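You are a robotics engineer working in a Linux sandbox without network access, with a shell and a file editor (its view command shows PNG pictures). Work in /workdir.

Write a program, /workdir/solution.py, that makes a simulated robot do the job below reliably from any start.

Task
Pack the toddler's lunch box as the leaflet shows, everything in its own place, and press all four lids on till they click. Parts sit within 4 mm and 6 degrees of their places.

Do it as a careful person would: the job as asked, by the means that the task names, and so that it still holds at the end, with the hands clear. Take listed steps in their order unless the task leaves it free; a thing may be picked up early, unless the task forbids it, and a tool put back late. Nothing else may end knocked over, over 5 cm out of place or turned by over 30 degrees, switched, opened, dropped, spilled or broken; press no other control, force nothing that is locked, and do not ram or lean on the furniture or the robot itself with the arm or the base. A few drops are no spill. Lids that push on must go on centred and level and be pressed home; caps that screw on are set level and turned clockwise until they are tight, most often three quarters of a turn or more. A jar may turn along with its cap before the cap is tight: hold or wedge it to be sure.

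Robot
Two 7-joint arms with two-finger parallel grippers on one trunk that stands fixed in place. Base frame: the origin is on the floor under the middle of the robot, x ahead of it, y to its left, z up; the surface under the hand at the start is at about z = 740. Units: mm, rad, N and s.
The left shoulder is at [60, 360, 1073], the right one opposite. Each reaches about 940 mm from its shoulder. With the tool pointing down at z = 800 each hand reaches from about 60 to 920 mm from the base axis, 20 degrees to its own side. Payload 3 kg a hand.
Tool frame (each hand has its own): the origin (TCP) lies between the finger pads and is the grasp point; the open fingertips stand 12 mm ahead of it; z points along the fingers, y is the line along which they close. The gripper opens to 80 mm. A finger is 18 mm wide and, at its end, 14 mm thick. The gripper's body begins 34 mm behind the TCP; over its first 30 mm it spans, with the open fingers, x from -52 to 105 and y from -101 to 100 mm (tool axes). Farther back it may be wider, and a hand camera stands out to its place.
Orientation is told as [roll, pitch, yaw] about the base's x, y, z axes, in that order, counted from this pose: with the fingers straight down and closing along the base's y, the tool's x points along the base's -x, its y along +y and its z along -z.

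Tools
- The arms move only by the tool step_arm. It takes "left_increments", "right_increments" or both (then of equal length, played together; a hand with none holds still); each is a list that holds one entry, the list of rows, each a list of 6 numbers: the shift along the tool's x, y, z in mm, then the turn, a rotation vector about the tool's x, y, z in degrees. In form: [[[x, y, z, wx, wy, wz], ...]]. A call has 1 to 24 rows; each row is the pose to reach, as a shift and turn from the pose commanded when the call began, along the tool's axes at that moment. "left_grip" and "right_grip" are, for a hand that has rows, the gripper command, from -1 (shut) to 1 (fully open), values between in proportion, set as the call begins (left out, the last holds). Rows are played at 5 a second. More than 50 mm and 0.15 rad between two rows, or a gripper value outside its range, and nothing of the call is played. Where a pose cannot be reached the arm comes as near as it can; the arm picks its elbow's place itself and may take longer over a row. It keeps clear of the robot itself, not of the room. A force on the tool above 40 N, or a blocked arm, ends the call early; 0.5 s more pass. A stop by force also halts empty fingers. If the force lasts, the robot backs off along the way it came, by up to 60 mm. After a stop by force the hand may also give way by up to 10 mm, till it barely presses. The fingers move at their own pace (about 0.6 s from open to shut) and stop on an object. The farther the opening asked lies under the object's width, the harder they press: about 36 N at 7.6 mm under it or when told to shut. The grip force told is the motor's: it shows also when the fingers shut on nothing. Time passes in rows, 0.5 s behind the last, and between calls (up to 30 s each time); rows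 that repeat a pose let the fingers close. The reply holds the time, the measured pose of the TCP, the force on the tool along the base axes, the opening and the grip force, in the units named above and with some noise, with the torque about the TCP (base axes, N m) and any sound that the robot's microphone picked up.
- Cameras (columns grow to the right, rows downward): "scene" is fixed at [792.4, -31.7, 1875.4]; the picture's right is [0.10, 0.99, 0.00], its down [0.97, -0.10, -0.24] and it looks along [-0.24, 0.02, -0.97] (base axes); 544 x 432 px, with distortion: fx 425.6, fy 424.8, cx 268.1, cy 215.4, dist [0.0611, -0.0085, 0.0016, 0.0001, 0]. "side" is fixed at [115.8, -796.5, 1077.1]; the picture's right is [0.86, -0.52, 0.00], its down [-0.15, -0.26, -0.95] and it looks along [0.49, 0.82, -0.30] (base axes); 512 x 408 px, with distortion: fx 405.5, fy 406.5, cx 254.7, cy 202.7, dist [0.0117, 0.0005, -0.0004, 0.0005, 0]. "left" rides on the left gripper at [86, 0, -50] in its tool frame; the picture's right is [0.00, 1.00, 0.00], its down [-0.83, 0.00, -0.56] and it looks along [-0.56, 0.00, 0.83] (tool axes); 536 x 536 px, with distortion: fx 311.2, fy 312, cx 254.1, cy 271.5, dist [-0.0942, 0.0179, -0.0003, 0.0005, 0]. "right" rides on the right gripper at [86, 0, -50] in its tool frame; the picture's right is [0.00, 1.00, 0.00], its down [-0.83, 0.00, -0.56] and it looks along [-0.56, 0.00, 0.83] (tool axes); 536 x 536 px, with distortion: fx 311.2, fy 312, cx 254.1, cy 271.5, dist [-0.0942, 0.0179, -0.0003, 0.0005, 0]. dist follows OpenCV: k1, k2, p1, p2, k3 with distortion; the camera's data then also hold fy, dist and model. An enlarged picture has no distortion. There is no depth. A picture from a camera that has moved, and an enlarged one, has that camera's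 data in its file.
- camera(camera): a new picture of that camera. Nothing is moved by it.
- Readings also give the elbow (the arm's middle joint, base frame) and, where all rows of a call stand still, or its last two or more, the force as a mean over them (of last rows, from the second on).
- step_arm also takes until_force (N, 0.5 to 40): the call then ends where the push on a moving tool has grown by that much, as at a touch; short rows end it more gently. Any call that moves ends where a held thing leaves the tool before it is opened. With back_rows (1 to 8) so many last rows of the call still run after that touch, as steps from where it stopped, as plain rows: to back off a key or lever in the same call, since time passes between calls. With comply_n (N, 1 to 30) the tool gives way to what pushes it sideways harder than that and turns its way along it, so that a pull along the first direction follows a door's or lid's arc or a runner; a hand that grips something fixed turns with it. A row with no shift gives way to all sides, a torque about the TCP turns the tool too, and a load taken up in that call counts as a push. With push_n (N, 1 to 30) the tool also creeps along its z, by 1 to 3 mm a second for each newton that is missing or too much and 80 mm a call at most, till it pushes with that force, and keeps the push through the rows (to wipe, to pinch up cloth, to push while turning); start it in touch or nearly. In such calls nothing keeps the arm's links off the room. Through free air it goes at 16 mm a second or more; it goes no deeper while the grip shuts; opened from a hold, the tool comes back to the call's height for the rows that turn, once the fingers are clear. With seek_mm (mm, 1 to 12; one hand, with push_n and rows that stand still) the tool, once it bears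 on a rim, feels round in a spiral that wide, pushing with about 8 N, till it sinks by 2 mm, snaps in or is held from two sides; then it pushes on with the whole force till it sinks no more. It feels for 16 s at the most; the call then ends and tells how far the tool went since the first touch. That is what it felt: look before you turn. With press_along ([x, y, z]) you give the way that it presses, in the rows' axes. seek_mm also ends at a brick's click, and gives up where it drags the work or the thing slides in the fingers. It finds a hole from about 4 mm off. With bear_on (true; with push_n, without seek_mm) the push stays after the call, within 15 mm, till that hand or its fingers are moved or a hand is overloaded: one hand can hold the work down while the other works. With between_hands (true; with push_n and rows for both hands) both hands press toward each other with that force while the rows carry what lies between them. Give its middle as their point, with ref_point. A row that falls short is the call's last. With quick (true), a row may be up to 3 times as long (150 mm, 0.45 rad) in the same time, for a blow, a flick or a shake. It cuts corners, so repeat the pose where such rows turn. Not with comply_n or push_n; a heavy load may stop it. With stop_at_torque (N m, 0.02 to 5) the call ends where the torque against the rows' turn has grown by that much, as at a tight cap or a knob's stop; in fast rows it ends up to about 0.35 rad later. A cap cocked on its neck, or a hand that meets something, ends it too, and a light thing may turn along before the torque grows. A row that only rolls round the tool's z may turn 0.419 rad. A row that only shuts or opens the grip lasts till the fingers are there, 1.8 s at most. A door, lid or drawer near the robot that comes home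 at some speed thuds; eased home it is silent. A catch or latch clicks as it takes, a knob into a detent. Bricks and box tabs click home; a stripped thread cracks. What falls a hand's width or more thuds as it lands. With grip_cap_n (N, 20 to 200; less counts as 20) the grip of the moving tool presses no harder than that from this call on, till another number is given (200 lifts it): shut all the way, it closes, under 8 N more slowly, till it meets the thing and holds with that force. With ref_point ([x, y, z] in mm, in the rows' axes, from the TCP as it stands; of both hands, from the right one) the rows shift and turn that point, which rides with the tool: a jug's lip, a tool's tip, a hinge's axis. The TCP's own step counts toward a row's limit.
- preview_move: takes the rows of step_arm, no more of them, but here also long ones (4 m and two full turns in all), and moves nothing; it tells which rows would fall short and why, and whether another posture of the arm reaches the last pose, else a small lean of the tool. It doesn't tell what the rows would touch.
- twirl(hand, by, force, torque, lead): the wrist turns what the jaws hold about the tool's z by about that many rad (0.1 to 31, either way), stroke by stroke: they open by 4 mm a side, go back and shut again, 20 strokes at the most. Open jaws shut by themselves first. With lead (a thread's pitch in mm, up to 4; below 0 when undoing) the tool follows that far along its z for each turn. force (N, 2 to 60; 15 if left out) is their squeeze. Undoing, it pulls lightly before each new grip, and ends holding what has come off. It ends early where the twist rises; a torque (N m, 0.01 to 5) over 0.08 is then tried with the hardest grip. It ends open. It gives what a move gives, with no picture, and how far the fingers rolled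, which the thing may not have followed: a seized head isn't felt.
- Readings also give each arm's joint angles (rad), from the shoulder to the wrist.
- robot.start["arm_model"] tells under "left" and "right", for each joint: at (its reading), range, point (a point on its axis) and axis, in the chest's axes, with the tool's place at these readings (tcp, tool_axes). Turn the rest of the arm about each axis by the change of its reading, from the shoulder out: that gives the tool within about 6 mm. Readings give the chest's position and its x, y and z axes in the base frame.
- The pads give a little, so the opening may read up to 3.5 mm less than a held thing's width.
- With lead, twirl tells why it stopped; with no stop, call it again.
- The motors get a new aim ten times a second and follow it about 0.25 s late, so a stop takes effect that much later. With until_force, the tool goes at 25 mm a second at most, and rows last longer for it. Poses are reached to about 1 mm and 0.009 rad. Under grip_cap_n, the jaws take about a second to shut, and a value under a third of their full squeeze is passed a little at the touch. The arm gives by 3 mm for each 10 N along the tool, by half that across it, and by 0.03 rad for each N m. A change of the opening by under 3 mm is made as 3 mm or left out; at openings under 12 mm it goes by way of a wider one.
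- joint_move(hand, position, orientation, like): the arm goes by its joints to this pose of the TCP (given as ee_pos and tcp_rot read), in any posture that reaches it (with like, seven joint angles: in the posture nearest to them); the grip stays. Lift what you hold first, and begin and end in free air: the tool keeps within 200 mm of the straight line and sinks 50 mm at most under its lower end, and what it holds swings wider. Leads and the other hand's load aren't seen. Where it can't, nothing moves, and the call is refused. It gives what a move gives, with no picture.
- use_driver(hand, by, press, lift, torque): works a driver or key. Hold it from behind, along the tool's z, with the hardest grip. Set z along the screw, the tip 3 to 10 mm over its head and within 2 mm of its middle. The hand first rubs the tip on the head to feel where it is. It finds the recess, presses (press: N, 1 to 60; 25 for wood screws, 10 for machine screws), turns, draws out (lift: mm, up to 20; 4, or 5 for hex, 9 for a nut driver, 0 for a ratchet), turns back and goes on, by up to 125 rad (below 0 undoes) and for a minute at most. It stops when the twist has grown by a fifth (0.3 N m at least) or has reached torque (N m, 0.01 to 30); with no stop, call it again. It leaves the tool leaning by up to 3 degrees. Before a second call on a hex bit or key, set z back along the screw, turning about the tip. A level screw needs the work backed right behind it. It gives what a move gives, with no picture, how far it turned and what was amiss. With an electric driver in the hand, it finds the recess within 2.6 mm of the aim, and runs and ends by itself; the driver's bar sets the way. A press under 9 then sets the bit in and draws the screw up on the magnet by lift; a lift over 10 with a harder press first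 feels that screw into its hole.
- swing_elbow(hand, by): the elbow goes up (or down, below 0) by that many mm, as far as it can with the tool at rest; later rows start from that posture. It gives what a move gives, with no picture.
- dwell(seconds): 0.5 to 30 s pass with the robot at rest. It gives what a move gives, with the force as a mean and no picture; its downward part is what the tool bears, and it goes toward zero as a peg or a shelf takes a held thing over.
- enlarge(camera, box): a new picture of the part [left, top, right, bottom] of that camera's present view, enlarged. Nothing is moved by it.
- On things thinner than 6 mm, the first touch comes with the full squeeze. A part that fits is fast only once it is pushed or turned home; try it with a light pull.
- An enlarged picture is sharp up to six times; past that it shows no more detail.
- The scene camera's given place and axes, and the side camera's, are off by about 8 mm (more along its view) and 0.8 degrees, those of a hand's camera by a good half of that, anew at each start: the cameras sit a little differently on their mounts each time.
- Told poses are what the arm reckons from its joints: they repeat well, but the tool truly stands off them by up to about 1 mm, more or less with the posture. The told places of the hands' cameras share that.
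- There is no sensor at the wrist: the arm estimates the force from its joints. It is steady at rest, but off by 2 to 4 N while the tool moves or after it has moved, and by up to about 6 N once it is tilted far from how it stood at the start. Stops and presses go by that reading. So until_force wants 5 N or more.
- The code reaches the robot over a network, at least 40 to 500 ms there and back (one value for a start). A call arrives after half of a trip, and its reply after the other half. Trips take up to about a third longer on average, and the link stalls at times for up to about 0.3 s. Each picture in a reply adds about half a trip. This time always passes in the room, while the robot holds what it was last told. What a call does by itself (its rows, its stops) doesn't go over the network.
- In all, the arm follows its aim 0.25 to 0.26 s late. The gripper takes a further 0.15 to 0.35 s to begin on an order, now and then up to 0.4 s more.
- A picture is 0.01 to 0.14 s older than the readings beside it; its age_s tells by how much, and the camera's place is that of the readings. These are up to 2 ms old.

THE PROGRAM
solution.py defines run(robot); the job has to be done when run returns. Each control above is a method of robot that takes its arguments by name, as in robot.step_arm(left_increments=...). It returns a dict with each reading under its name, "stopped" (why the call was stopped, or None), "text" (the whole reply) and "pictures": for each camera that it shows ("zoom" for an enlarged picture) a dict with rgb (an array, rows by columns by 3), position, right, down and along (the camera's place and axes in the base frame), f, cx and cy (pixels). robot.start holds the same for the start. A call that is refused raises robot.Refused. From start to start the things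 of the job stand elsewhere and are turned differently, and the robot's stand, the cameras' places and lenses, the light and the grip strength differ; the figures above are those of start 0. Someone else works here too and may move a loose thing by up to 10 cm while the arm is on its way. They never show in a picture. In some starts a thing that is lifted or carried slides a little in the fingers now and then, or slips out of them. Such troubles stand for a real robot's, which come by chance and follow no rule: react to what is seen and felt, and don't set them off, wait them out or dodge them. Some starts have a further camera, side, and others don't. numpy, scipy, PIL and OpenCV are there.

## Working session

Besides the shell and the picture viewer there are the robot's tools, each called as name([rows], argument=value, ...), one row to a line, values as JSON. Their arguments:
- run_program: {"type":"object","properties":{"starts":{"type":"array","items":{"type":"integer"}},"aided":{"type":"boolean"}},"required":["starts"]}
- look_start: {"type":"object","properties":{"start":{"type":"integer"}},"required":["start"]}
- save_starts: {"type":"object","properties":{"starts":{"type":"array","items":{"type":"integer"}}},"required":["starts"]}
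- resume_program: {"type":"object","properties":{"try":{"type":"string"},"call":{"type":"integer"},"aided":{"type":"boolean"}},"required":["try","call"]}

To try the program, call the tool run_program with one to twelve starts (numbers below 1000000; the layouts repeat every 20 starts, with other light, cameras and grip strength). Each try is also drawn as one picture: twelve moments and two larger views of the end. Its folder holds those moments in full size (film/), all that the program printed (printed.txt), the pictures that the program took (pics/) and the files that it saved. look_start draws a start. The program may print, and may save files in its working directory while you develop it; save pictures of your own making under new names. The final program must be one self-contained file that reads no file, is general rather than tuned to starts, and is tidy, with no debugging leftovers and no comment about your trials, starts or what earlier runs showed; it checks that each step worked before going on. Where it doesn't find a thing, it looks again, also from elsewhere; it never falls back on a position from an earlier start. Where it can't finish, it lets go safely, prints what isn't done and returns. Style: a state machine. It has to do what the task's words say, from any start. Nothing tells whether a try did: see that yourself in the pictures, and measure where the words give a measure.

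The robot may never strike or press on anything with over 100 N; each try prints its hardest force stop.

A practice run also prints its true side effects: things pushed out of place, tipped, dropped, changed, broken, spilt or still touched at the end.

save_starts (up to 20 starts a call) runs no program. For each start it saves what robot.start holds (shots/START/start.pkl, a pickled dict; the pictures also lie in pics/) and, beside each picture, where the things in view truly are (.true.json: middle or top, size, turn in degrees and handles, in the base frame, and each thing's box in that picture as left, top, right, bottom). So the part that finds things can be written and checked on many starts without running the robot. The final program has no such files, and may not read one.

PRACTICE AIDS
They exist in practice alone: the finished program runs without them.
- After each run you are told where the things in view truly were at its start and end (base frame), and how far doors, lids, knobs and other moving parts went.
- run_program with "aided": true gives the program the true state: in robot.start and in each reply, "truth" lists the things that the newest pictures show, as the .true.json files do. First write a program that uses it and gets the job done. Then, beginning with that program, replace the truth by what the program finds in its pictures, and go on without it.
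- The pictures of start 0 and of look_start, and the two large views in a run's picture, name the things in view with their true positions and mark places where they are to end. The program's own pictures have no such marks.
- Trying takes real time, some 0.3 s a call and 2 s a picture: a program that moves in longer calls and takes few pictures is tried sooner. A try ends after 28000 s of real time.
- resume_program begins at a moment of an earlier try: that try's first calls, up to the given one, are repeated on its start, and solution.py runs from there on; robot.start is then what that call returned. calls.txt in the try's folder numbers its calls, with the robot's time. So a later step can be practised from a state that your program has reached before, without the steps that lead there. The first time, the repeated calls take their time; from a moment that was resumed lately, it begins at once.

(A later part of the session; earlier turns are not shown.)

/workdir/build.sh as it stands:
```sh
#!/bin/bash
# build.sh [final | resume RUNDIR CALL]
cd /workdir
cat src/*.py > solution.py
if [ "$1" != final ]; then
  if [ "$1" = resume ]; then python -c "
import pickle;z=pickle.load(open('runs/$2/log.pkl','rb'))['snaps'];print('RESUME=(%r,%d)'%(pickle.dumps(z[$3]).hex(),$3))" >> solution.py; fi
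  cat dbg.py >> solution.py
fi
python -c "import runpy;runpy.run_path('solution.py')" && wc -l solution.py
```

```bash
cd /workdir; ./build.sh; cat src/a_core.py src/b_shapes.py
```

```text
2277 solution.py
"""Packs a toddler's lunch box as its leaflet shows, with two arms and their hand cameras.

The program is a state machine (class Packer). It calibrates both hand cameras on the box,
surveys the table, and takes each part through find, plan, grasp, carry, set, press and check.
Poses are 4 x 4 matrices in the base frame; lengths are in mm, angles in rad, forces in N.
"""
from contextlib import suppress
from copy import copy
from dataclasses import dataclass, field, replace
from functools import cached_property, lru_cache
from itertools import product

import cv2
import numpy as np
from scipy.spatial.transform import Rotation

TABLE = 740.0
DEG, QUARTER = np.pi / 180, np.pi / 2
UP = np.array([0.0, 0.0, 1.0])


# ----------------------------------------------------------------------------- geometry

def turn(vector):
    """Rotation matrix of a rotation vector."""
    return cv2.Rodrigues(np.asarray(vector, float))[0]


def turn_vector(matrix):
    return Rotation.from_matrix(matrix).as_rotvec()


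def pose(position=(0, 0, 0), rotation=None):
    result = np.eye(4)
    result[:3, 3] = position
    if rotation is not None:
        result[:3, :3] = rotation
    return result


def level(x, y, z, yaw=0.0):
    return pose((x, y, z), turn((0, 0, yaw)))


def inverse(frame):
    return pose(-frame[:3, :3].T @ frame[:3, 3], frame[:3, :3].T)


def apply(frame, points):
    return np.asarray(points, float) @ frame[:3, :3].T + frame[:3, 3]


def shifted(frame, shift):
    return pose(frame[:3, 3] + shift, frame[:3, :3])


def raised_to(frame, height):
    return shifted(frame, UP * (height - frame[2, 3]))


def unit(vector):
    return vector / (np.linalg.norm(vector, axis=-1, keepdims=True) + 1e-12)


def wrap(angle, period=2 * np.pi):
    return (angle + period / 2) % period - period / 2


def lean_of(axis):
    """The horizontal rotation vector that takes the vertical to this axis."""
    across = np.array([-axis[1], axis[0], 0.0])
    return unit(across) * np.arctan2(np.linalg.norm(across), axis[2])


def tilt_of(frame):
    return np.arccos(np.clip(frame[2, 2], -1, 1))


def yaw_of(frame):
    upright = turn(-lean_of(frame[:3, 2])) @ frame[:3, :3]
    return np.arctan2(upright[1, 0], upright[0, 0])


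def gap(first, second):
    """Horizontal distance between two poses."""
    return np.linalg.norm(first[:2, 3] - second[:2, 3])


def angle_between(first, second):
    return np.arccos(np.clip((np.trace(first[:3, :3].T @ second[:3, :3]) - 1) / 2, -1, 1))


def disc(radius):
    return cv2.getStructuringElement(cv2.MORPH_ELLIPSE, (2 * radius + 1,) * 2)


DOWN = pose(rotation=np.diag([-1.0, 1.0, -1.0]))


def tool(position, yaw, lean=(0, 0, 0)):
    """Tool pose with the fingers down, turned by yaw and then leant by a rotation vector."""
    return pose(position, turn(lean) @ turn((0, 0, yaw))) @ DOWN


# ----------------------------------------------------------------------------- arms

STILL = [0.0] * 6
FINGERTIP = 12.0            # ahead of the TCP
OUT_OF_REACH = "out of reach"


class Fault(Exception):
    """A step did not work; the state machine decides what follows."""


class Arm:
    """One arm: what it can reach, its straight moves and its gripper."""

    HAND, WRIST, UPPER_ARM, FOREARM = 207.0, 88.0, 327.0, 393.0
    SPAN, FOLDED = 715.0, 228.0     # the most and the least from shoulder to wrist
    ELBOW_ROOM = 290.0              # kept from the other hand's home

    def __init__(self, robot, name, readings):
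        self.robot, self.name, self.readings = robot, name, readings
        self.side = 1 if name == "left" else -1
        self.shoulder = np.array([60.0, 360.0 * self.side, 1073.0])
        self.home = tool((380, 440 * self.side, 1060), 0)
        self.mount, self.balance = np.zeros(6), np.ones(3)      # its camera's pose error and colour cast
        self.handicap = 0.0                                     # added to the cost of its plans
        self.clicked = False

    def read(self, key):
        return self.readings[f"{self.name}_{key}"]

    @property
    def pose(self):
        rotation = Rotation.from_euler("xyz", self.read("tcp_rot")).as_matrix()
        return pose(self.read("ee_pos"), rotation) @ DOWN

    @property
    def opening(self):
        return self.read("grip_width")

    @property
    def wound(self):
        """How far the upper arm has crept round its own axis."""
        return abs(self.read("joint angles")[2])

    def bearing(self, position):
        offset = position - self.shoulder
        return np.arctan2(offset[1], offset[0])

    def twist(self, frame):
        """The hand's turn from the middle of the last joint's range."""
        return wrap(yaw_of(frame @ DOWN) - self.bearing(frame[:3, 3]) + self.side * 45 * DEG)

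    def reserve(self, frame):
        """How much farther the arm could stretch at this pose."""
        axis = frame[:3, 2]
        offset = frame[:3, 3] - self.HAND * axis - self.shoulder
        along = offset @ axis
        across = np.sqrt(max(offset @ offset - along ** 2, 0))
        return self.SPAN - np.hypot(along, across - self.WRIST)

    def wrist_bend(self, frame):
        """About how far the hand is bent in from the line of the forearm."""
        offset = frame[:3, 3] - self.HAND * frame[:3, 2] - self.shoulder
        outward = unit(offset * (1, 1, 0))
        across, rise = offset @ outward - self.WRIST, offset[2]
        span = np.hypot(across, rise)
        opening = np.arccos(np.clip((self.FOREARM ** 2 + span ** 2 - self.UPPER_ARM ** 2) / (2 * self.FOREARM * span), -1, 1))
        return 78 * DEG + np.arctan2(rise, across) - opening - np.arcsin(frame[:3, 2] @ outward)

    def cramped(self, frame):
        """Whether the elbow would fold too far at this pose or straight above it."""
        nearest = raised_to(frame, max(frame[2, 3], self.shoulder[2] + self.HAND * frame[2, 2]))
        return self.reserve(nearest) > self.SPAN - self.FOLDED

    def reaches(self, frame):
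        return (self.reserve(frame) > 0 and not self.cramped(frame) and abs(self.twist(frame)) < 157 * DEG
                and self.wrist_bend(frame) > -22 * DEG
                and np.linalg.norm(frame[:2, 3] * (1, -1) - self.home[:2, 3]) > self.ELBOW_ROOM)

    def within_reach(self, frame):
        """The pose, moved towards the shoulder or away from it as far as need be."""
        inward = unit((self.shoulder - frame[:3, 3]) * (1, 1, 0)) * (-1 if self.cramped(frame) else 1)
        nearer = (shifted(frame, distance * inward) for distance in range(0, 300, 10))
        return next((near for near in nearer if self.reaches(near) and self.reserve(near) > 12), frame)

    def line(self, start, end, step):
        """Poses from start to end, turning the way that the last joint allows."""
        ends = []
        for frame in (start, end):
            yaw = self.twist(frame) + self.bearing(frame[:3, 3]) - self.side * 45 * DEG
            ends.append(np.r_[frame[:3, 3], yaw, lean_of(-frame[:3, 2])])
        change = ends[1] - ends[0]
        angle = abs(change[3]) + np.linalg.norm(change[4:])
        count = int(np.ceil(max(np.linalg.norm(change[:3]) / step, angle / 0.135, 1)))
        values = ends[0] + np.arange(1, count + 1)[:, None] / count * change
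        return [tool(value[:3], value[3], value[4:]) for value in values]

    def rows(self, frames):
        steps = inverse(self.pose) @ np.array(frames)
        return [[*map(float, step[:3, 3]), *map(float, turn_vector(step[:3, :3]) / DEG)] for step in steps]

    def call(self, rows, opening=None, **options):
        if opening is not None:
            options[f"{self.name}_grip"] = float(np.clip(opening / 40 - 1, -1, 1))
        reply = self.robot.step_arm(**{f"{self.name}_increments": [rows]}, **options)
        self.readings.update(reply)
        self.clicked |= "snap" in reply["text"].partition("heard")[2]
        return reply

    def move(self, *goals, step=45.0, **options):
        """Goes through the goals in straight lines; returns why it stopped early, or None."""
        frames, start = [], self.pose
        for goal in goals:
            frames += self.line(start, goal, step)
            start = goal
        frames.append(start)
        for first in range(0, len(frames), 24):
            reply = self.call(self.rows(frames[first:first + 24]), **options)
            if reply["stopped"]:
                return reply["stopped"]
            if OUT_OF_REACH in reply["text"] and np.linalg.norm(
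                    self.pose[:3, 3] - frames[first:first + 24][-1][:3, 3]) > 3:
                return OUT_OF_REACH
        return None

    def grip(self, opening, settle=False):
        """Drives the jaws to this opening with the arm at rest; on soft food they take a while to settle."""
        if self.call([STILL] * 3, opening)["stopped"] or settle:
            for _ in range(5):
                before = self.opening
                if not self.call([STILL] * 3)["stopped"] and abs(self.opening - before) < 0.5:
                    break

    def holds(self, soft=False):
        """Whether the jaws press on something. The press on soft food is faint, so it is felt several times."""
        for _ in range(4):
            if self.read("grip_force") > (0.5 if soft else 5) and self.opening > 1.5:
                return True
            self.readings.update(self.robot.dwell(seconds=0.5))
        return False

    def unwind(self):
        """Brings the joints back to their plain posture, with the hand at home."""
        plain = [0.25 * self.side, -0.7, 0.0, 2.73, 0.0, 1.1, 0.25 * self.side]
        with suppress(self.robot.Refused):
            self.readings.update(self.robot.joint_move(
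                hand=self.name, position=self.home[:3, 3].tolist(), orientation=[0.0, 0.0, 0.0], like=plain))


# ----------------------------------------------------------------------------- the parts

def ring(length, width, radius, z, steps=6):
    """A rectangle with round corners (a circle if the radius is half its size) at height z."""
    angles = np.linspace(0, np.pi / 2, steps)
    corners = []
    for quarter, (sx, sy) in enumerate([(1, 1), (-1, 1), (-1, -1), (1, -1)]):
        a = angles + quarter * np.pi / 2
        corners.append(np.c_[sx * (length / 2 - radius) + radius * np.cos(a),
                             sy * (width / 2 - radius) + radius * np.sin(a), np.full(steps, z)])
    return np.vstack(corners)


def circle(radius, z):
    return ring(2 * radius, 2 * radius, radius, z, 13)


def slab(length, width, height, corner, edge, at=(0, 0, 0)):
    """Surface points of an upright block or disc with rounded edges, its foot at `at`."""
    rings = []
    for angle in np.linspace(0, np.pi / 2, 4):
        inset, rise = edge * (1 - np.cos(angle)), edge * (1 - np.sin(angle))
        for z in (rise, height - rise):
            rings.append(ring(length - 2 * inset, width - 2 * inset, max(corner - inset, 0), z,
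                              13 if corner > 10 else 4))
    return np.vstack(rings) + at


def block(x, y, z):
    """The eight corners of a block given by its extents."""
    return np.array([(a, b, c) for a in x for b in y for c in z], float)


def lying(points, rotation):
    """The frame of a body that is turned by a rotation vector and rests on the level z = 0."""
    frame = pose(rotation=turn(rotation))
    placed = apply(frame, points)
    return shifted(frame, -np.r_[(placed.min(0) + placed.max(0))[:2] / 2, placed[:, 2].min()])


@dataclass(eq=False)
class Kind:
    """A sort of thing. Its frame stands in the middle of its foot, x along its length."""
    name: str
    colour: str
    symmetry: int                               # equal turns about z; 0 for round
    hulls: list                                 # convex bodies that show: (points, colour)
    faces: list = field(default_factory=list)   # flat faces, anticlockwise: (points, colour)
    solids: list = None                         # convex bodies that hide things and stop the hand
    count: int = 1
    falls: tuple = ()                           # turns to the other ways in which it may be lying
    tumbles: tuple = ()                         # and to those in which it may land when dropped

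    def __post_init__(self):
        self.solids = self.solids or [points for points, _ in self.hulls]
        self.points = np.vstack([points for points, _ in self.hulls])
        self.centres = [(points.min(0) + points.max(0)) / 2 for points, _ in self.hulls]
        self.size = np.ptp(self.points, axis=0)
        self.middle = np.array([0, 0, self.size[2] / 2])
        self.rests = [np.eye(4)] + [lying(self.points, np.array(fall) * DEG) for fall in self.falls]
        self.landings = self.rests + [lying(self.points, np.array(fall) * DEG) for fall in self.tumbles]


def gripped(kind, opening):
    """A thing as it looks in the jaws.

    Soft food is squeezed, a rice cake's top merges with its side, and the long divider's sides mirror the box.
    """
    if kind is LONG_DIVIDER:
        return Kind(kind.name, kind.colour, kind.symmetry, [(kind.points, "mirroring lime")])
    scale = (1, min((opening + 1) / kind.size[1], 1) if kind in FOOD else 1, 1)
    hulls, faces = ([(points * scale, colour) for points, colour in parts] for parts in (kind.hulls, kind.faces))
    return Kind(kind.name, kind.colour, kind.symmetry, hulls, [] if kind is RICE_CAKE else faces)


def crown(kind):
    """A thing as it looks in a compartment, where its sides are in the dark."""
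    colour = "reddish" if kind in CUTLERY else kind.colour
    tops = [(points[points[:, 2] > points[:, 2].max() - 2], colour) for points, _ in kind.hulls]
    return Kind(kind.name, colour, kind.symmetry, tops)


def make_pot(colour):
    body = np.vstack([circle(21.8, 0), circle(23, 3.5), circle(25, 38)])
    return Kind(f"{colour} pot", colour, 0, [(body, colour)], tumbles=([0, 87, 0],))


def make_disc(name, diameter, height, edge, count):
    return Kind(name, "white", 0, [(slab(diameter, diameter, height, diameter / 2, edge), "white")],
                [(circle(diameter / 2 - 0.15, height - 0.7 * edge), "white")], count=count)


def make_divider(name, colour, length, count):
    body = np.vstack([ring(length - 8, 3.4, 0, 0, 1), ring(length, 3.4, 0, 5, 1), ring(length, 3.4, 0, 36, 1)])
    return Kind(name, colour, 2, [(body, colour)], count=count, tumbles=([90, 0, 0],))


def make_cutlery(name, colour, head):
    handle = slab(62, 16.5, 15.5, 3.3, 3.3, (-21, 0, 0))
    return Kind(name, colour, 1, [(handle, colour), (head, colour)], tumbles=([90, 0, 0],))


def make_sandwich():
    jam = np.array([[25, -22, 9.7], [25, 22, 9.7], [25, 22, 14], [25, -22, 14]])
    faces = [(apply(level(0, 0, 0, k * np.pi / 2), jam), "jam") for k in range(4)]
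    return Kind("sandwich", "bread", 4, [(slab(50, 50, 22, 3, 2.5), "bread")], faces, count=2)


def make_muffin():
    dome = [circle(25.3 * np.cos(a), 25.5 + 16 * np.sin(a)) for a in np.radians([0, 15, 30, 45, 60, 75, 88])]
    case = np.vstack([circle(17.8, 0), circle(24.3, 25.3)])
    return Kind("muffin", "brown", 0, [(np.vstack(dome), "brown"), (case, "white")], falls=([0, 75, 0],))


def make_box():
    body = np.vstack([ring(172, 238, 5, 1.3), ring(172, 238, 5, RIM - 1), ring(170.6, 236.6, 4.4, RIM)])
    walls = [block((s * 83, s * 86), (-119, 119), (0, RIM)) for s in (-1, 1)]
    walls += [block((-86, 86), (s * 116, s * 119), (0, RIM)) for s in (-1, 1)]
    return Kind("lunch box", "blue", 1, [(body, "blue")], solids=walls + PARTITIONS)


def make_cover():
    plate = slab(245.5, 180, 13, 8, 5)
    return Kind("box lid", "lime", 2, [(plate, "lime")], solids=[plate, block((-45, 45), (-7, 7), (13, 38))])


def make_leaflet():
    """It leans back from its foot, along its own y."""
    sheet = np.array([(x, 150 * k, 2 + 265 * k) for x in (-210.5, 210.5) for k in (0, 1)])
    steps = [block((-208, 208), (2.5 * k + 4, 155), (0, 4.5 * k + 4.5)) for k in range(60)]
    return Kind("leaflet", "white", 1, [(sheet, "white")], solids=steps)


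FLOOR, RIM, SLOTS = 4.0, 56.0, (-36, 0, 36)
PARTITIONS = [block((47, 50), (-116, 116), (0, 40)), block((-83, 47), (-90, -87), (0, 40)),
              block((50, 83), (-1.5, 1.5), (0, 40))]
BOX, COVER, LEAFLET = make_box(), make_cover(), make_leaflet()
BOARD = Kind("cutting board", "wood", 2, [(slab(250, 165, 10, 4, 3), "wood")])
RACK = Kind("rack", "tan", 2, [(slab(170, 106, 6, 1, 1), "tan")],
            solids=[block((-85, 85), (-53, 53), (0, 6))] + [
                block((-50, 50), (y + s * 3, y + s * 9), (0, 17)) for y in SLOTS for s in (-1, 1)])
LONG_DIVIDER = make_divider("long divider", "lime", 201, 1)
SHORT_DIVIDER = make_divider("short divider", "yellow", 128, 2)
NOTCHES = {LONG_DIVIDER: [(x, 0, z) for x in (-34.5, 34.5) for z in range(22, 35, 2)],
           SHORT_DIVIDER: [(0, 0, z) for z in range(2, 15, 2)]}
ORANGE_POT, GREEN_POT, PURPLE_POT = (make_pot(colour) for colour in ("orange", "green", "purple"))
POT_LID = make_disc("pot lid", 56.7, 11.3, 1.5, 3)
RICE_CAKE = make_disc("rice cake", 50, 16, 2.8, 2)
SANDWICH, MUFFIN = make_sandwich(), make_muffin()
FORK = make_cutlery("fork", "pink", slab(29.6, 21.7, 4, 1.5, 1.5, (37, 0, 4.65)))
SPOON = make_cutlery("spoon", "red", np.vstack([circle(8.4, 3.5), circle(12, 8.7)]) * (1.18, 1, 1) + (37.3, 0, 0))
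ICE_PACK = Kind("ice pack", "ice", 2, [(slab(118.3, 20.2, 45.6, 3.7, 3.7), "ice")], tumbles=([90, 0, 0],))
SUPPORTS, DIVIDERS = (BOARD, RACK), (LONG_DIVIDER, SHORT_DIVIDER)
POTS, FOOD, CUTLERY = (ORANGE_POT, GREEN_POT, PURPLE_POT), (RICE_CAKE, SANDWICH, MUFFIN), (FORK, SPOON)
LONG = (*DIVIDERS, *CUTLERY, ICE_PACK)
PARTS = (*LONG, *POTS, POT_LID, *FOOD)
KINDS = (BOX, LEAFLET, COVER) + SUPPORTS + PARTS
```

```bash
cd /workdir; cat src/c_vision.py
```

```text
# ----------------------------------------------------------------------------- seeing

# colour: middle of its hues, their half range, least and greatest saturation
COLOURS = {
    "blue": (216, 14, 0.45, 2), "lime": (79, 15, 0.45, 2), "green": (110, 20, 0.4, 2),
    "yellow": (50, 13, 0.5, 2), "orange": (19, 11, 0.68, 2), "brown": (20, 11, 0.48, 2),
    "red": (2, 11, 0.5, 2), "jam": (358, 22, 0.42, 2), "pink": (338, 17, 0.25, 0.8), "warm pink": (348, 27, 0.25, 2),
    "purple": (255, 30, 0.35, 2), "ice": (187, 20, 0.17, 0.65), "wood": (38, 13, 0.26, 0.75),
    "tan": (25, 11, 0.42, 0.9), "mirroring lime": (100, 78, 0.15, 2), "reddish": (350, 42, 0.15, 2),
    "bread": (50, 18, 0.1, 0.46), "white": (45, 400, -1, 0.3),
}
PALE = ("white", "bread")


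def hand_blocks(opening):
    """The gripper's body, pads and fingers in the tool frame."""
    half = opening / 2
    blocks = [block((-32, 32), (-101, 101), (-64, -34))]
    for s in (-1, 1):
        blocks += [block((-9, 9), (s * half, s * (half + 14)), (-9, 12)),
                   block((-11, 11), (s * (half + 4), s * (half + 21)), (-16, -9)),
                   block((-11, 11), (s * (half + 8), s * (half + 27)), (-34, -16))]
    return blocks


def hidden(eye, points, frame, solids, swell=0.0):
    """Which points the bounding blocks of some solids hide from the eye."""
    start = apply(inverse(frame), eye)
    rays = apply(inverse(frame), points) - start + 1e-9
    near = (np.array([solid.min(0) for solid in solids])[:, None] - swell - start) / rays
    far = (np.array([solid.max(0) for solid in solids])[:, None] + swell - start) / rays
    enter, leave = np.minimum(near, far).max(2), np.maximum(near, far).min(2)
    return np.any((enter < leave) & (leave > 0) & (enter < 1 - (1.5 + 2 * swell) / np.linalg.norm(rays, axis=1)), axis=0)


class View:
    """A hand camera's picture with the pose of the camera and of its tool."""

    def __init__(self, picture, tool_pose, opening, mount, balance):
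        axes = np.array([picture["right"], picture["down"], picture["along"]]).T
        self.told = pose(picture["position"], turn(turn_vector(axes)))
        self.tool, self.hand = tool_pose, hand_blocks(opening)
        self.focal = np.array([picture["f"], picture.get("fy", picture["f"])])
        self.centre = np.array([picture["cx"], picture["cy"]])
        self.dist = np.array(picture.get("dist", np.zeros(5)), float)
        self.raw = picture["rgb"]
        self.limit = np.array(self.raw.shape[1::-1]) - 1
        self.remount(mount)
        self.rebalance(balance)

    def remount(self, mount):
        self.frame = self.told @ pose(mount[:3], turn(mount[3:]))
        self.eye = self.frame[:3, 3]

    def rebalance(self, balance):
        self.image = cv2.GaussianBlur((self.raw / balance).astype(np.float32), (0, 0), 0.8)
        self.maps = {}

    def brightened(self):
        """The same view with its shadows lifted."""
        view = copy(self)
        view.image, view.maps = 255 * (self.image / 255) ** 0.6, {}
        return view

    def project(self, points):
        """Pixels and depths of points in the base frame."""
        local = (points - self.eye) @ self.frame[:3, :3]
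        depth = np.maximum(local[:, 2], 1.0)
        x, y = np.clip(local[:, :2] / depth[:, None], -1.5, 1.5).T
        k1, k2, p1, p2, k3 = self.dist
        r = x * x + y * y
        gain = 1 + r * (k1 + r * (k2 + r * k3))
        bent = np.c_[x * gain + 2 * p1 * x * y + p2 * (r + 2 * x * x), y * gain + p1 * (r + 2 * y * y) + 2 * p2 * x * y]
        return bent * self.focal + self.centre, depth

    def sees(self, points, margin=4):
        """Which points lie in the picture and not behind the robot's own hand."""
        pixels, depth = self.project(points)
        inside = (depth > 20) & np.all((pixels > margin) & (pixels < self.limit - margin), axis=1)
        return inside & ~hidden(self.eye, points, self.tool, self.hand, 1.0)

    @cached_property
    def field(self):
        """1 for the pixels that show the room, 0 for those of the hand and of the picture's border."""
        rows, columns = np.mgrid[:self.limit[1] + 1:4, :self.limit[0] + 1:4]
        flat = cv2.undistortPoints(((np.c_[columns.ravel(), rows.ravel()] - self.centre) / self.focal)[:, None],
                                   np.eye(3), self.dist)[:, 0]
        seen = self.sees(apply(self.frame, 500 * np.c_[flat, np.ones(len(flat))])).reshape(rows.shape)
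        return cv2.resize(cv2.erode(seen.astype(np.uint8), np.ones((3, 3))), self.raw.shape[1::-1])

    def sample(self, image, pixels):
        return cv2.remap(image, pixels.astype(np.float32), None, cv2.INTER_LINEAR, borderMode=cv2.BORDER_REPLICATE)

    def likeness(self, colour):
        """For each pixel, from 0 to 1, how well it has this colour."""
        middle, spread, least, most = COLOURS[colour]
        hue, saturation, value = cv2.split(cv2.cvtColor(self.image / 255, cv2.COLOR_RGB2HSV))
        terms = [(spread - abs(wrap(hue - middle, 360))) / 6, (saturation - least) / 0.12,
                 (most - saturation) / 0.12, (value - 0.04) / 0.04]
        return np.clip(np.min(terms, axis=0) + 0.5, 0, 1).astype(np.float32)

    def contrast(self, colour):
        """A map that falls where a thing of this colour ends; pale things end where it gets darker."""
        if colour not in self.maps:
            like = self.likeness(colour)
            self.maps = dict(list(self.maps.items())[-1:])      # they are large, so two are kept at most
            self.maps[colour] = 0.8 * (np.log(self.image[..., 1:] + 12).sum(2) + like) if colour in PALE else like
        return self.maps[colour]


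def along_polygon(corners, spacing):
    """Evenly spread points on a closed polygon, and its direction at each."""
    sides = np.roll(corners, -1, axis=0) - corners
    lengths = np.linalg.norm(sides, axis=1)
    ends = np.cumsum(lengths)
    marks = np.arange(spacing / 2, ends[-1], spacing)
    index = np.searchsorted(ends, marks)
    direction = unit(sides[index])
    return corners[index] + direction * (marks - ends[index] + lengths[index])[:, None], direction


def outline(kind, frame, view, screens=()):
    """The edges that a thing should show: per colour, its points, their pixels, outward normals and depths."""
    eye = apply(inverse(frame), view.eye)
    gaze = unit(kind.points.mean(0) - eye)
    across = unit(np.cross(gaze, [0.31, 0.95, 0.05]))
    axes = np.array([across, np.cross(gaze, across), gaze]).T

    def flat(points):
        local = (points - eye) @ axes
        return (100 * local[:, :2] / np.maximum(local[:, 2:], 1.0)).astype(np.float32)

    loops = [(points[cv2.convexHull(flat(points), returnPoints=False)[::-1, 0]], colour) for points, colour in kind.hulls]
    bodies = len(loops)
    for points, colour in kind.faces:
        normal = unit(np.cross(points - points[0], np.roll(points, -1, axis=0) - points[0]).sum(0))
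        seen = flat(points) * np.float32(view.focal[0] / 100)
        if normal @ (eye - points.mean(0)) > 0 and cv2.contourArea(seen) > 1.8 * cv2.arcLength(seen, True):
            loops.append((points, colour))
    result = []
    for number, (corners, colour) in enumerate(loops):
        points, direction = along_polygon(corners, np.clip(max(kind.size) / 30, 2.0, 4.0))
        placed = apply(frame, points)
        keep = view.sees(placed)
        for other in range(bodies if number < bodies else 0):
            if np.linalg.norm(kind.centres[other] - eye) < np.linalg.norm(kind.centres[number] - eye):
                border = flat(loops[other][0])
                sides = unit(np.roll(border, -1, axis=0) - border)
                offsets = flat(points)[:, None] - border
                keep &= (offsets[..., 1] * sides[:, 0] - offsets[..., 0] * sides[:, 1]).max(1) > 0.05
        for screen in screens:
            keep &= ~hidden(view.eye, placed, screen.frame, screen.kind.solids, 0.5)
        if keep.any():
            pixels, depth = view.project(placed[keep])
            tangent = unit(view.project(apply(frame, points[keep] + 0.2 * direction[keep]))[0] - pixels)
            result.append((colour, points[keep], pixels, np.c_[-tangent[:, 1], tangent[:, 0]], depth))
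    return result


def match(kind, frame, view, reach, screens=()):
    """Finds, within reach (mm) of each outline point, the edge in the picture.

    Returns rows of: the point (3), its edge's pixel (2), the normal (2), mm per pixel, the edge's
    clearness from 0 to 1, and its offset in pixels.
    """
    found = [np.zeros((0, 10))]
    for colour, points, pixels, normals, depth in outline(kind, frame, view, screens):
        if colour == "pink" and abs(frame[2, 0]) > 0.7:     # on its end, the fork is lit by what it stands on
            colour = "warm pink"
        scale = depth / view.focal[0]
        span = np.clip(reach / scale, 2.0, 40.0)
        steps = np.arange(-int(span.max()) - 4, int(span.max()) + 5.0)
        line = pixels[:, None] + normals[:, None] * steps[:, None]
        aside = 1.3 * normals[:, None, ::-1] * (1, -1)
        colours = sum(view.sample(view.image, line + k * aside) for k in (-1, 0, 1)) / 3
        inside = view.sample(view.contrast(colour), line)
        change = (colours[:, 2:] - colours[:, :-2]) / 2
        if colour not in PALE:
            change -= 0.85 * change.mean(2, keepdims=True)
        slope = np.linalg.norm(change, axis=2)
        slope, before, after = slope[:, 2:-2], slope[:, 1:-3], slope[:, 3:-1]
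        light = (colours[:, 1:-5] + colours[:, 5:-1]).max(2) / 2 + 25
        fall = np.clip((inside[:, :-6] + inside[:, 1:-5] - inside[:, 5:-1] - inside[:, 6:]) / 2, 0, 1)
        clear = np.minimum(slope / light / 0.035, 1) * (0.2 + 0.8 * np.minimum(2 * fall, 1))
        offset = steps[3:-3] + np.clip((before - after) / (2 * (before + after - 2 * slope) - 1e-6), -0.5, 0.5)
        peak = (slope >= before) & (slope > after) & (abs(offset) <= span[:, None])
        merit = peak * clear * (slope / light) ** 0.3 * np.exp(-(offset / span[:, None]) ** 2)
        best = np.arange(len(points)), merit.argmax(1)
        found.append(np.c_[points, pixels + normals * offset[best][:, None], normals, scale,
                           clear[best] * peak[best], offset[best]])
    return np.vstack(found)


def misses(edges, frame, view):
    """How far, in pixels, a thing's outline lies from the edges found."""
    return ((view.project(apply(frame, edges[:, :3]))[0] - edges[:, 3:5]) * edges[:, 5:7]).sum(1)


def adjust(residuals, nudges, weights, tolerance, prior):
    """Robust Gauss-Newton: the small change of parameters that makes residuals and prior least."""
    change = np.zeros(len(nudges))
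    base, base_prior = residuals(change), prior(change)
    probes = np.diag(nudges)
    slopes = np.array([residuals(probe) - base for probe in probes]).T
    prior_slopes = np.array([prior(probe) - base_prior for probe in probes]).T
    for _ in range(6):
        weight = weights / (1 + ((base + slopes @ change) / tolerance) ** 2) ** 2
        normal = slopes.T @ (slopes * weight[:, None]) + prior_slopes.T @ prior_slopes + 1e-7 * np.eye(len(change))
        change = -np.linalg.solve(normal, slopes.T @ (weight * base) + prior_slopes.T @ base_prior)
    return change * nudges


def moved(frame, change, about):
    """A frame shifted by change[:3] and turned by change[3:] about a point of its own."""
    pivot, rotation = apply(frame, about), turn(change[3:])
    return pose(pivot + change[:3] - rotation @ pivot, rotation) @ frame


def rolled(frame, kind, angle):
    """A thing's frame turned about its length."""
    return moved(frame, np.r_[0, 0, 0, angle * frame[:3, 0]], kind.middle)


@dataclass(eq=False)
class Thing:
    kind: Kind
    frame: np.ndarray
    score: float = 0.0      # the share of its outline that the pictures bear out
    seen: int = 0           # how many outline points were in view
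    perched: bool = False   # whether it rests in the box or on another part

    @property
    def middle(self):
        return apply(self.frame, self.kind.middle)

    @property
    def overturned(self):
        """Whether it is a long thing on its side, back or end."""
        return self.kind in LONG and tilt_of(self.frame) > 45 * DEG

    @property
    def roll(self):
        """How far a long thing that lies is rolled over, in whole quarter turns."""
        along, across, up = self.frame[2, :3]
        return QUARTER * round(np.arctan2(across, up) / QUARTER) if self.kind in LONG and abs(along) < 0.8 else 0.0

    @property
    def straightened(self):
        """Its frame without its lean; a round thing that has fallen over keeps that."""
        if not self.kind.symmetry and tilt_of(self.frame) > 35 * DEG:
            return self.frame
        axis = self.frame[:3, abs(self.frame[2, :3]).argmax()]
        return moved(self.frame, np.r_[0, 0, 0, -lean_of(axis * np.sign(axis[2]))], self.kind.middle)

    @property
    def footprint(self):
        return cv2.convexHull(apply(self.frame, self.kind.points)[:, :2].astype(np.float32))

    @property
    def trust(self):
        """The score, less where little of the outline was in view."""
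        return self.score * self.seen / (self.seen + 60)


def fit(kind, frame, views, prior, reaches=(8, 6, 4, 3, 2, 1.5), screens=()):
    """Moves a thing from this frame until its outline lies on the edges in the views.

    prior(frame) gives further residuals that say where the thing can be.
    """
    for reach in reaches:
        sets = [(match(kind, frame, view, reach, screens), view) for view in views]
        edges = np.vstack([found for found, _ in sets])
        if len(edges) < 8:
            return Thing(kind, frame)
        change = adjust(
            lambda c: np.concatenate([misses(found, moved(frame, c, kind.middle), view) for found, view in sets]),
            np.array([0.05] * 3 + [0.001] * 3), 0.3 * edges[:, 8], np.maximum(0.6 * reach / edges[:, 7], 1.2),
            lambda c: prior(moved(frame, c, kind.middle)))
        frame = moved(frame, change, kind.middle)
    edges = np.vstack([match(kind, frame, view, 2.0, screens) for view in views])
    near = abs(edges[:, 9]) < np.maximum(1.0 / edges[:, 7], 1.2)
    return Thing(kind, frame, float((near * edges[:, 8]).sum() / max(len(edges), 30)), len(edges))


def snugness(thing, views, screens):
    """How closely, from 0 to 1, a thing's outline lies on those of its edges that enlarged views show."""
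    edges = np.vstack([match(thing.kind, thing.frame, view, 1.5, screens) for view in views])
    return edges[:, 8] @ np.exp(-(edges[:, 9] * edges[:, 7] / 0.35) ** 2) / (edges[:, 8].sum() + 1)


def resting(kind, start, height=0.3, lean=0.001):
    """Prior for a thing that keeps the height and the lean of its start, within these slacks."""
    level_of = apply(start, kind.middle)[2]
    return lambda frame: np.r_[(apply(frame, kind.middle)[2] - level_of) / height, (frame[2, :3] - start[2, :3]) / lean]


def close_to(start, about, slacks, axes=np.eye(3)):
    """Prior for a thing near its start; slacks are for the shifts of a point and the turns, along these axes."""
    def prior(frame):
        shift = apply(frame, about) - apply(start, about)
        return np.r_[shift @ axes, turn_vector(frame[:3, :3] @ start[:3, :3].T) @ axes] / slacks
    return prior


def facing(box_frame, views):
    """The box's frame the right way round: its outline is the same both ways, but not its partitions."""
    def evidence(frame):
        total = 0.0
        for view, partition in product(views, PARTITIONS[:2]):
            low, high = partition.min(0), partition.max(0)
            across = np.eye(3)[np.argmin(high - low)]
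            middle, along = (low + high) / 2 + UP * high[2] / 2, (high - low) * (1 - across - UP)
            line = middle + np.linspace(-0.4, 0.4, 25)[:, None] * along
            points = apply(frame, line[:, None] + np.arange(-4, 5)[:, None] * across)
            if view.sees(points[:, 4]).all():
                light = view.sample(view.image, view.project(points.reshape(-1, 3))[0].reshape(25, 9, 2)).sum(2)
                total += abs(np.median(np.diff(np.log(light + 15)), axis=0)).sum()
        return total

    return max((box_frame, box_frame @ level(0, 0, 0, np.pi)), key=evidence)


def notched(divider, views):
    """A fallen divider's frame the right way round: its outline is much the same both ways, but not its notches."""
    kind = divider.kind

    def filled(frame):
        return sum(view.sample(view.contrast(kind.colour), view.project(apply(frame, NOTCHES[kind]))[0][None]).sum()
                   for view in views)

    return min((divider.frame, rolled(divider.frame, kind, np.pi)), key=filled)


def calibrate(views, box_frame):
    """The error of a hand camera's told pose, and the fitted box, from views of the box."""
    mount = np.zeros(6)
    spread = np.array([5, 5, 5, 0.01, 0.01, 0.01])

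    def placed(change):
        for view in views:
            view.remount(mount + change[:6])
        return moved(box_frame, np.r_[change[6:8], 0, 0, 0, change[8]], np.zeros(3))

    def residuals(change):
        frame = placed(change)
        return np.concatenate([misses(found, frame, view) for found, view in sets])

    box_frame = placed(np.zeros(9))
    for reach in (14, 10, 6, 4, 3, 2, 2):
        sets = [(match(BOX, box_frame, view, reach), view) for view in views]
        edges = np.vstack([found for found, _ in sets])
        change = adjust(residuals, np.array([0.05] * 3 + [2e-4] * 3 + [0.05, 0.05, 5e-4]), 0.3 * edges[:, 8],
                        np.maximum(0.6 * reach / edges[:, 7], 1.0), lambda c: (mount + c[:6]) / spread)
        box_frame = placed(change)
        mount = mount + change[:6]
    return mount, fit(BOX, box_frame, views, None, reaches=())


def table_colour(views):
    """The colour cast of a camera: the tint of the grey table top in its pictures."""
    tints = []
    for view in views:
        pixels = view.raw[:int(0.6 * view.limit[1]):4, ::4].reshape(-1, 3).astype(float)
        top = pixels.max(1)
        grey = (np.ptp(pixels, axis=1) < 0.35 * top) & (top > 60) & (top < 190)
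        tints.append(pixels[grey] / pixels[grey].mean(1, keepdims=True))
    return np.median(np.vstack(tints), axis=0)
```

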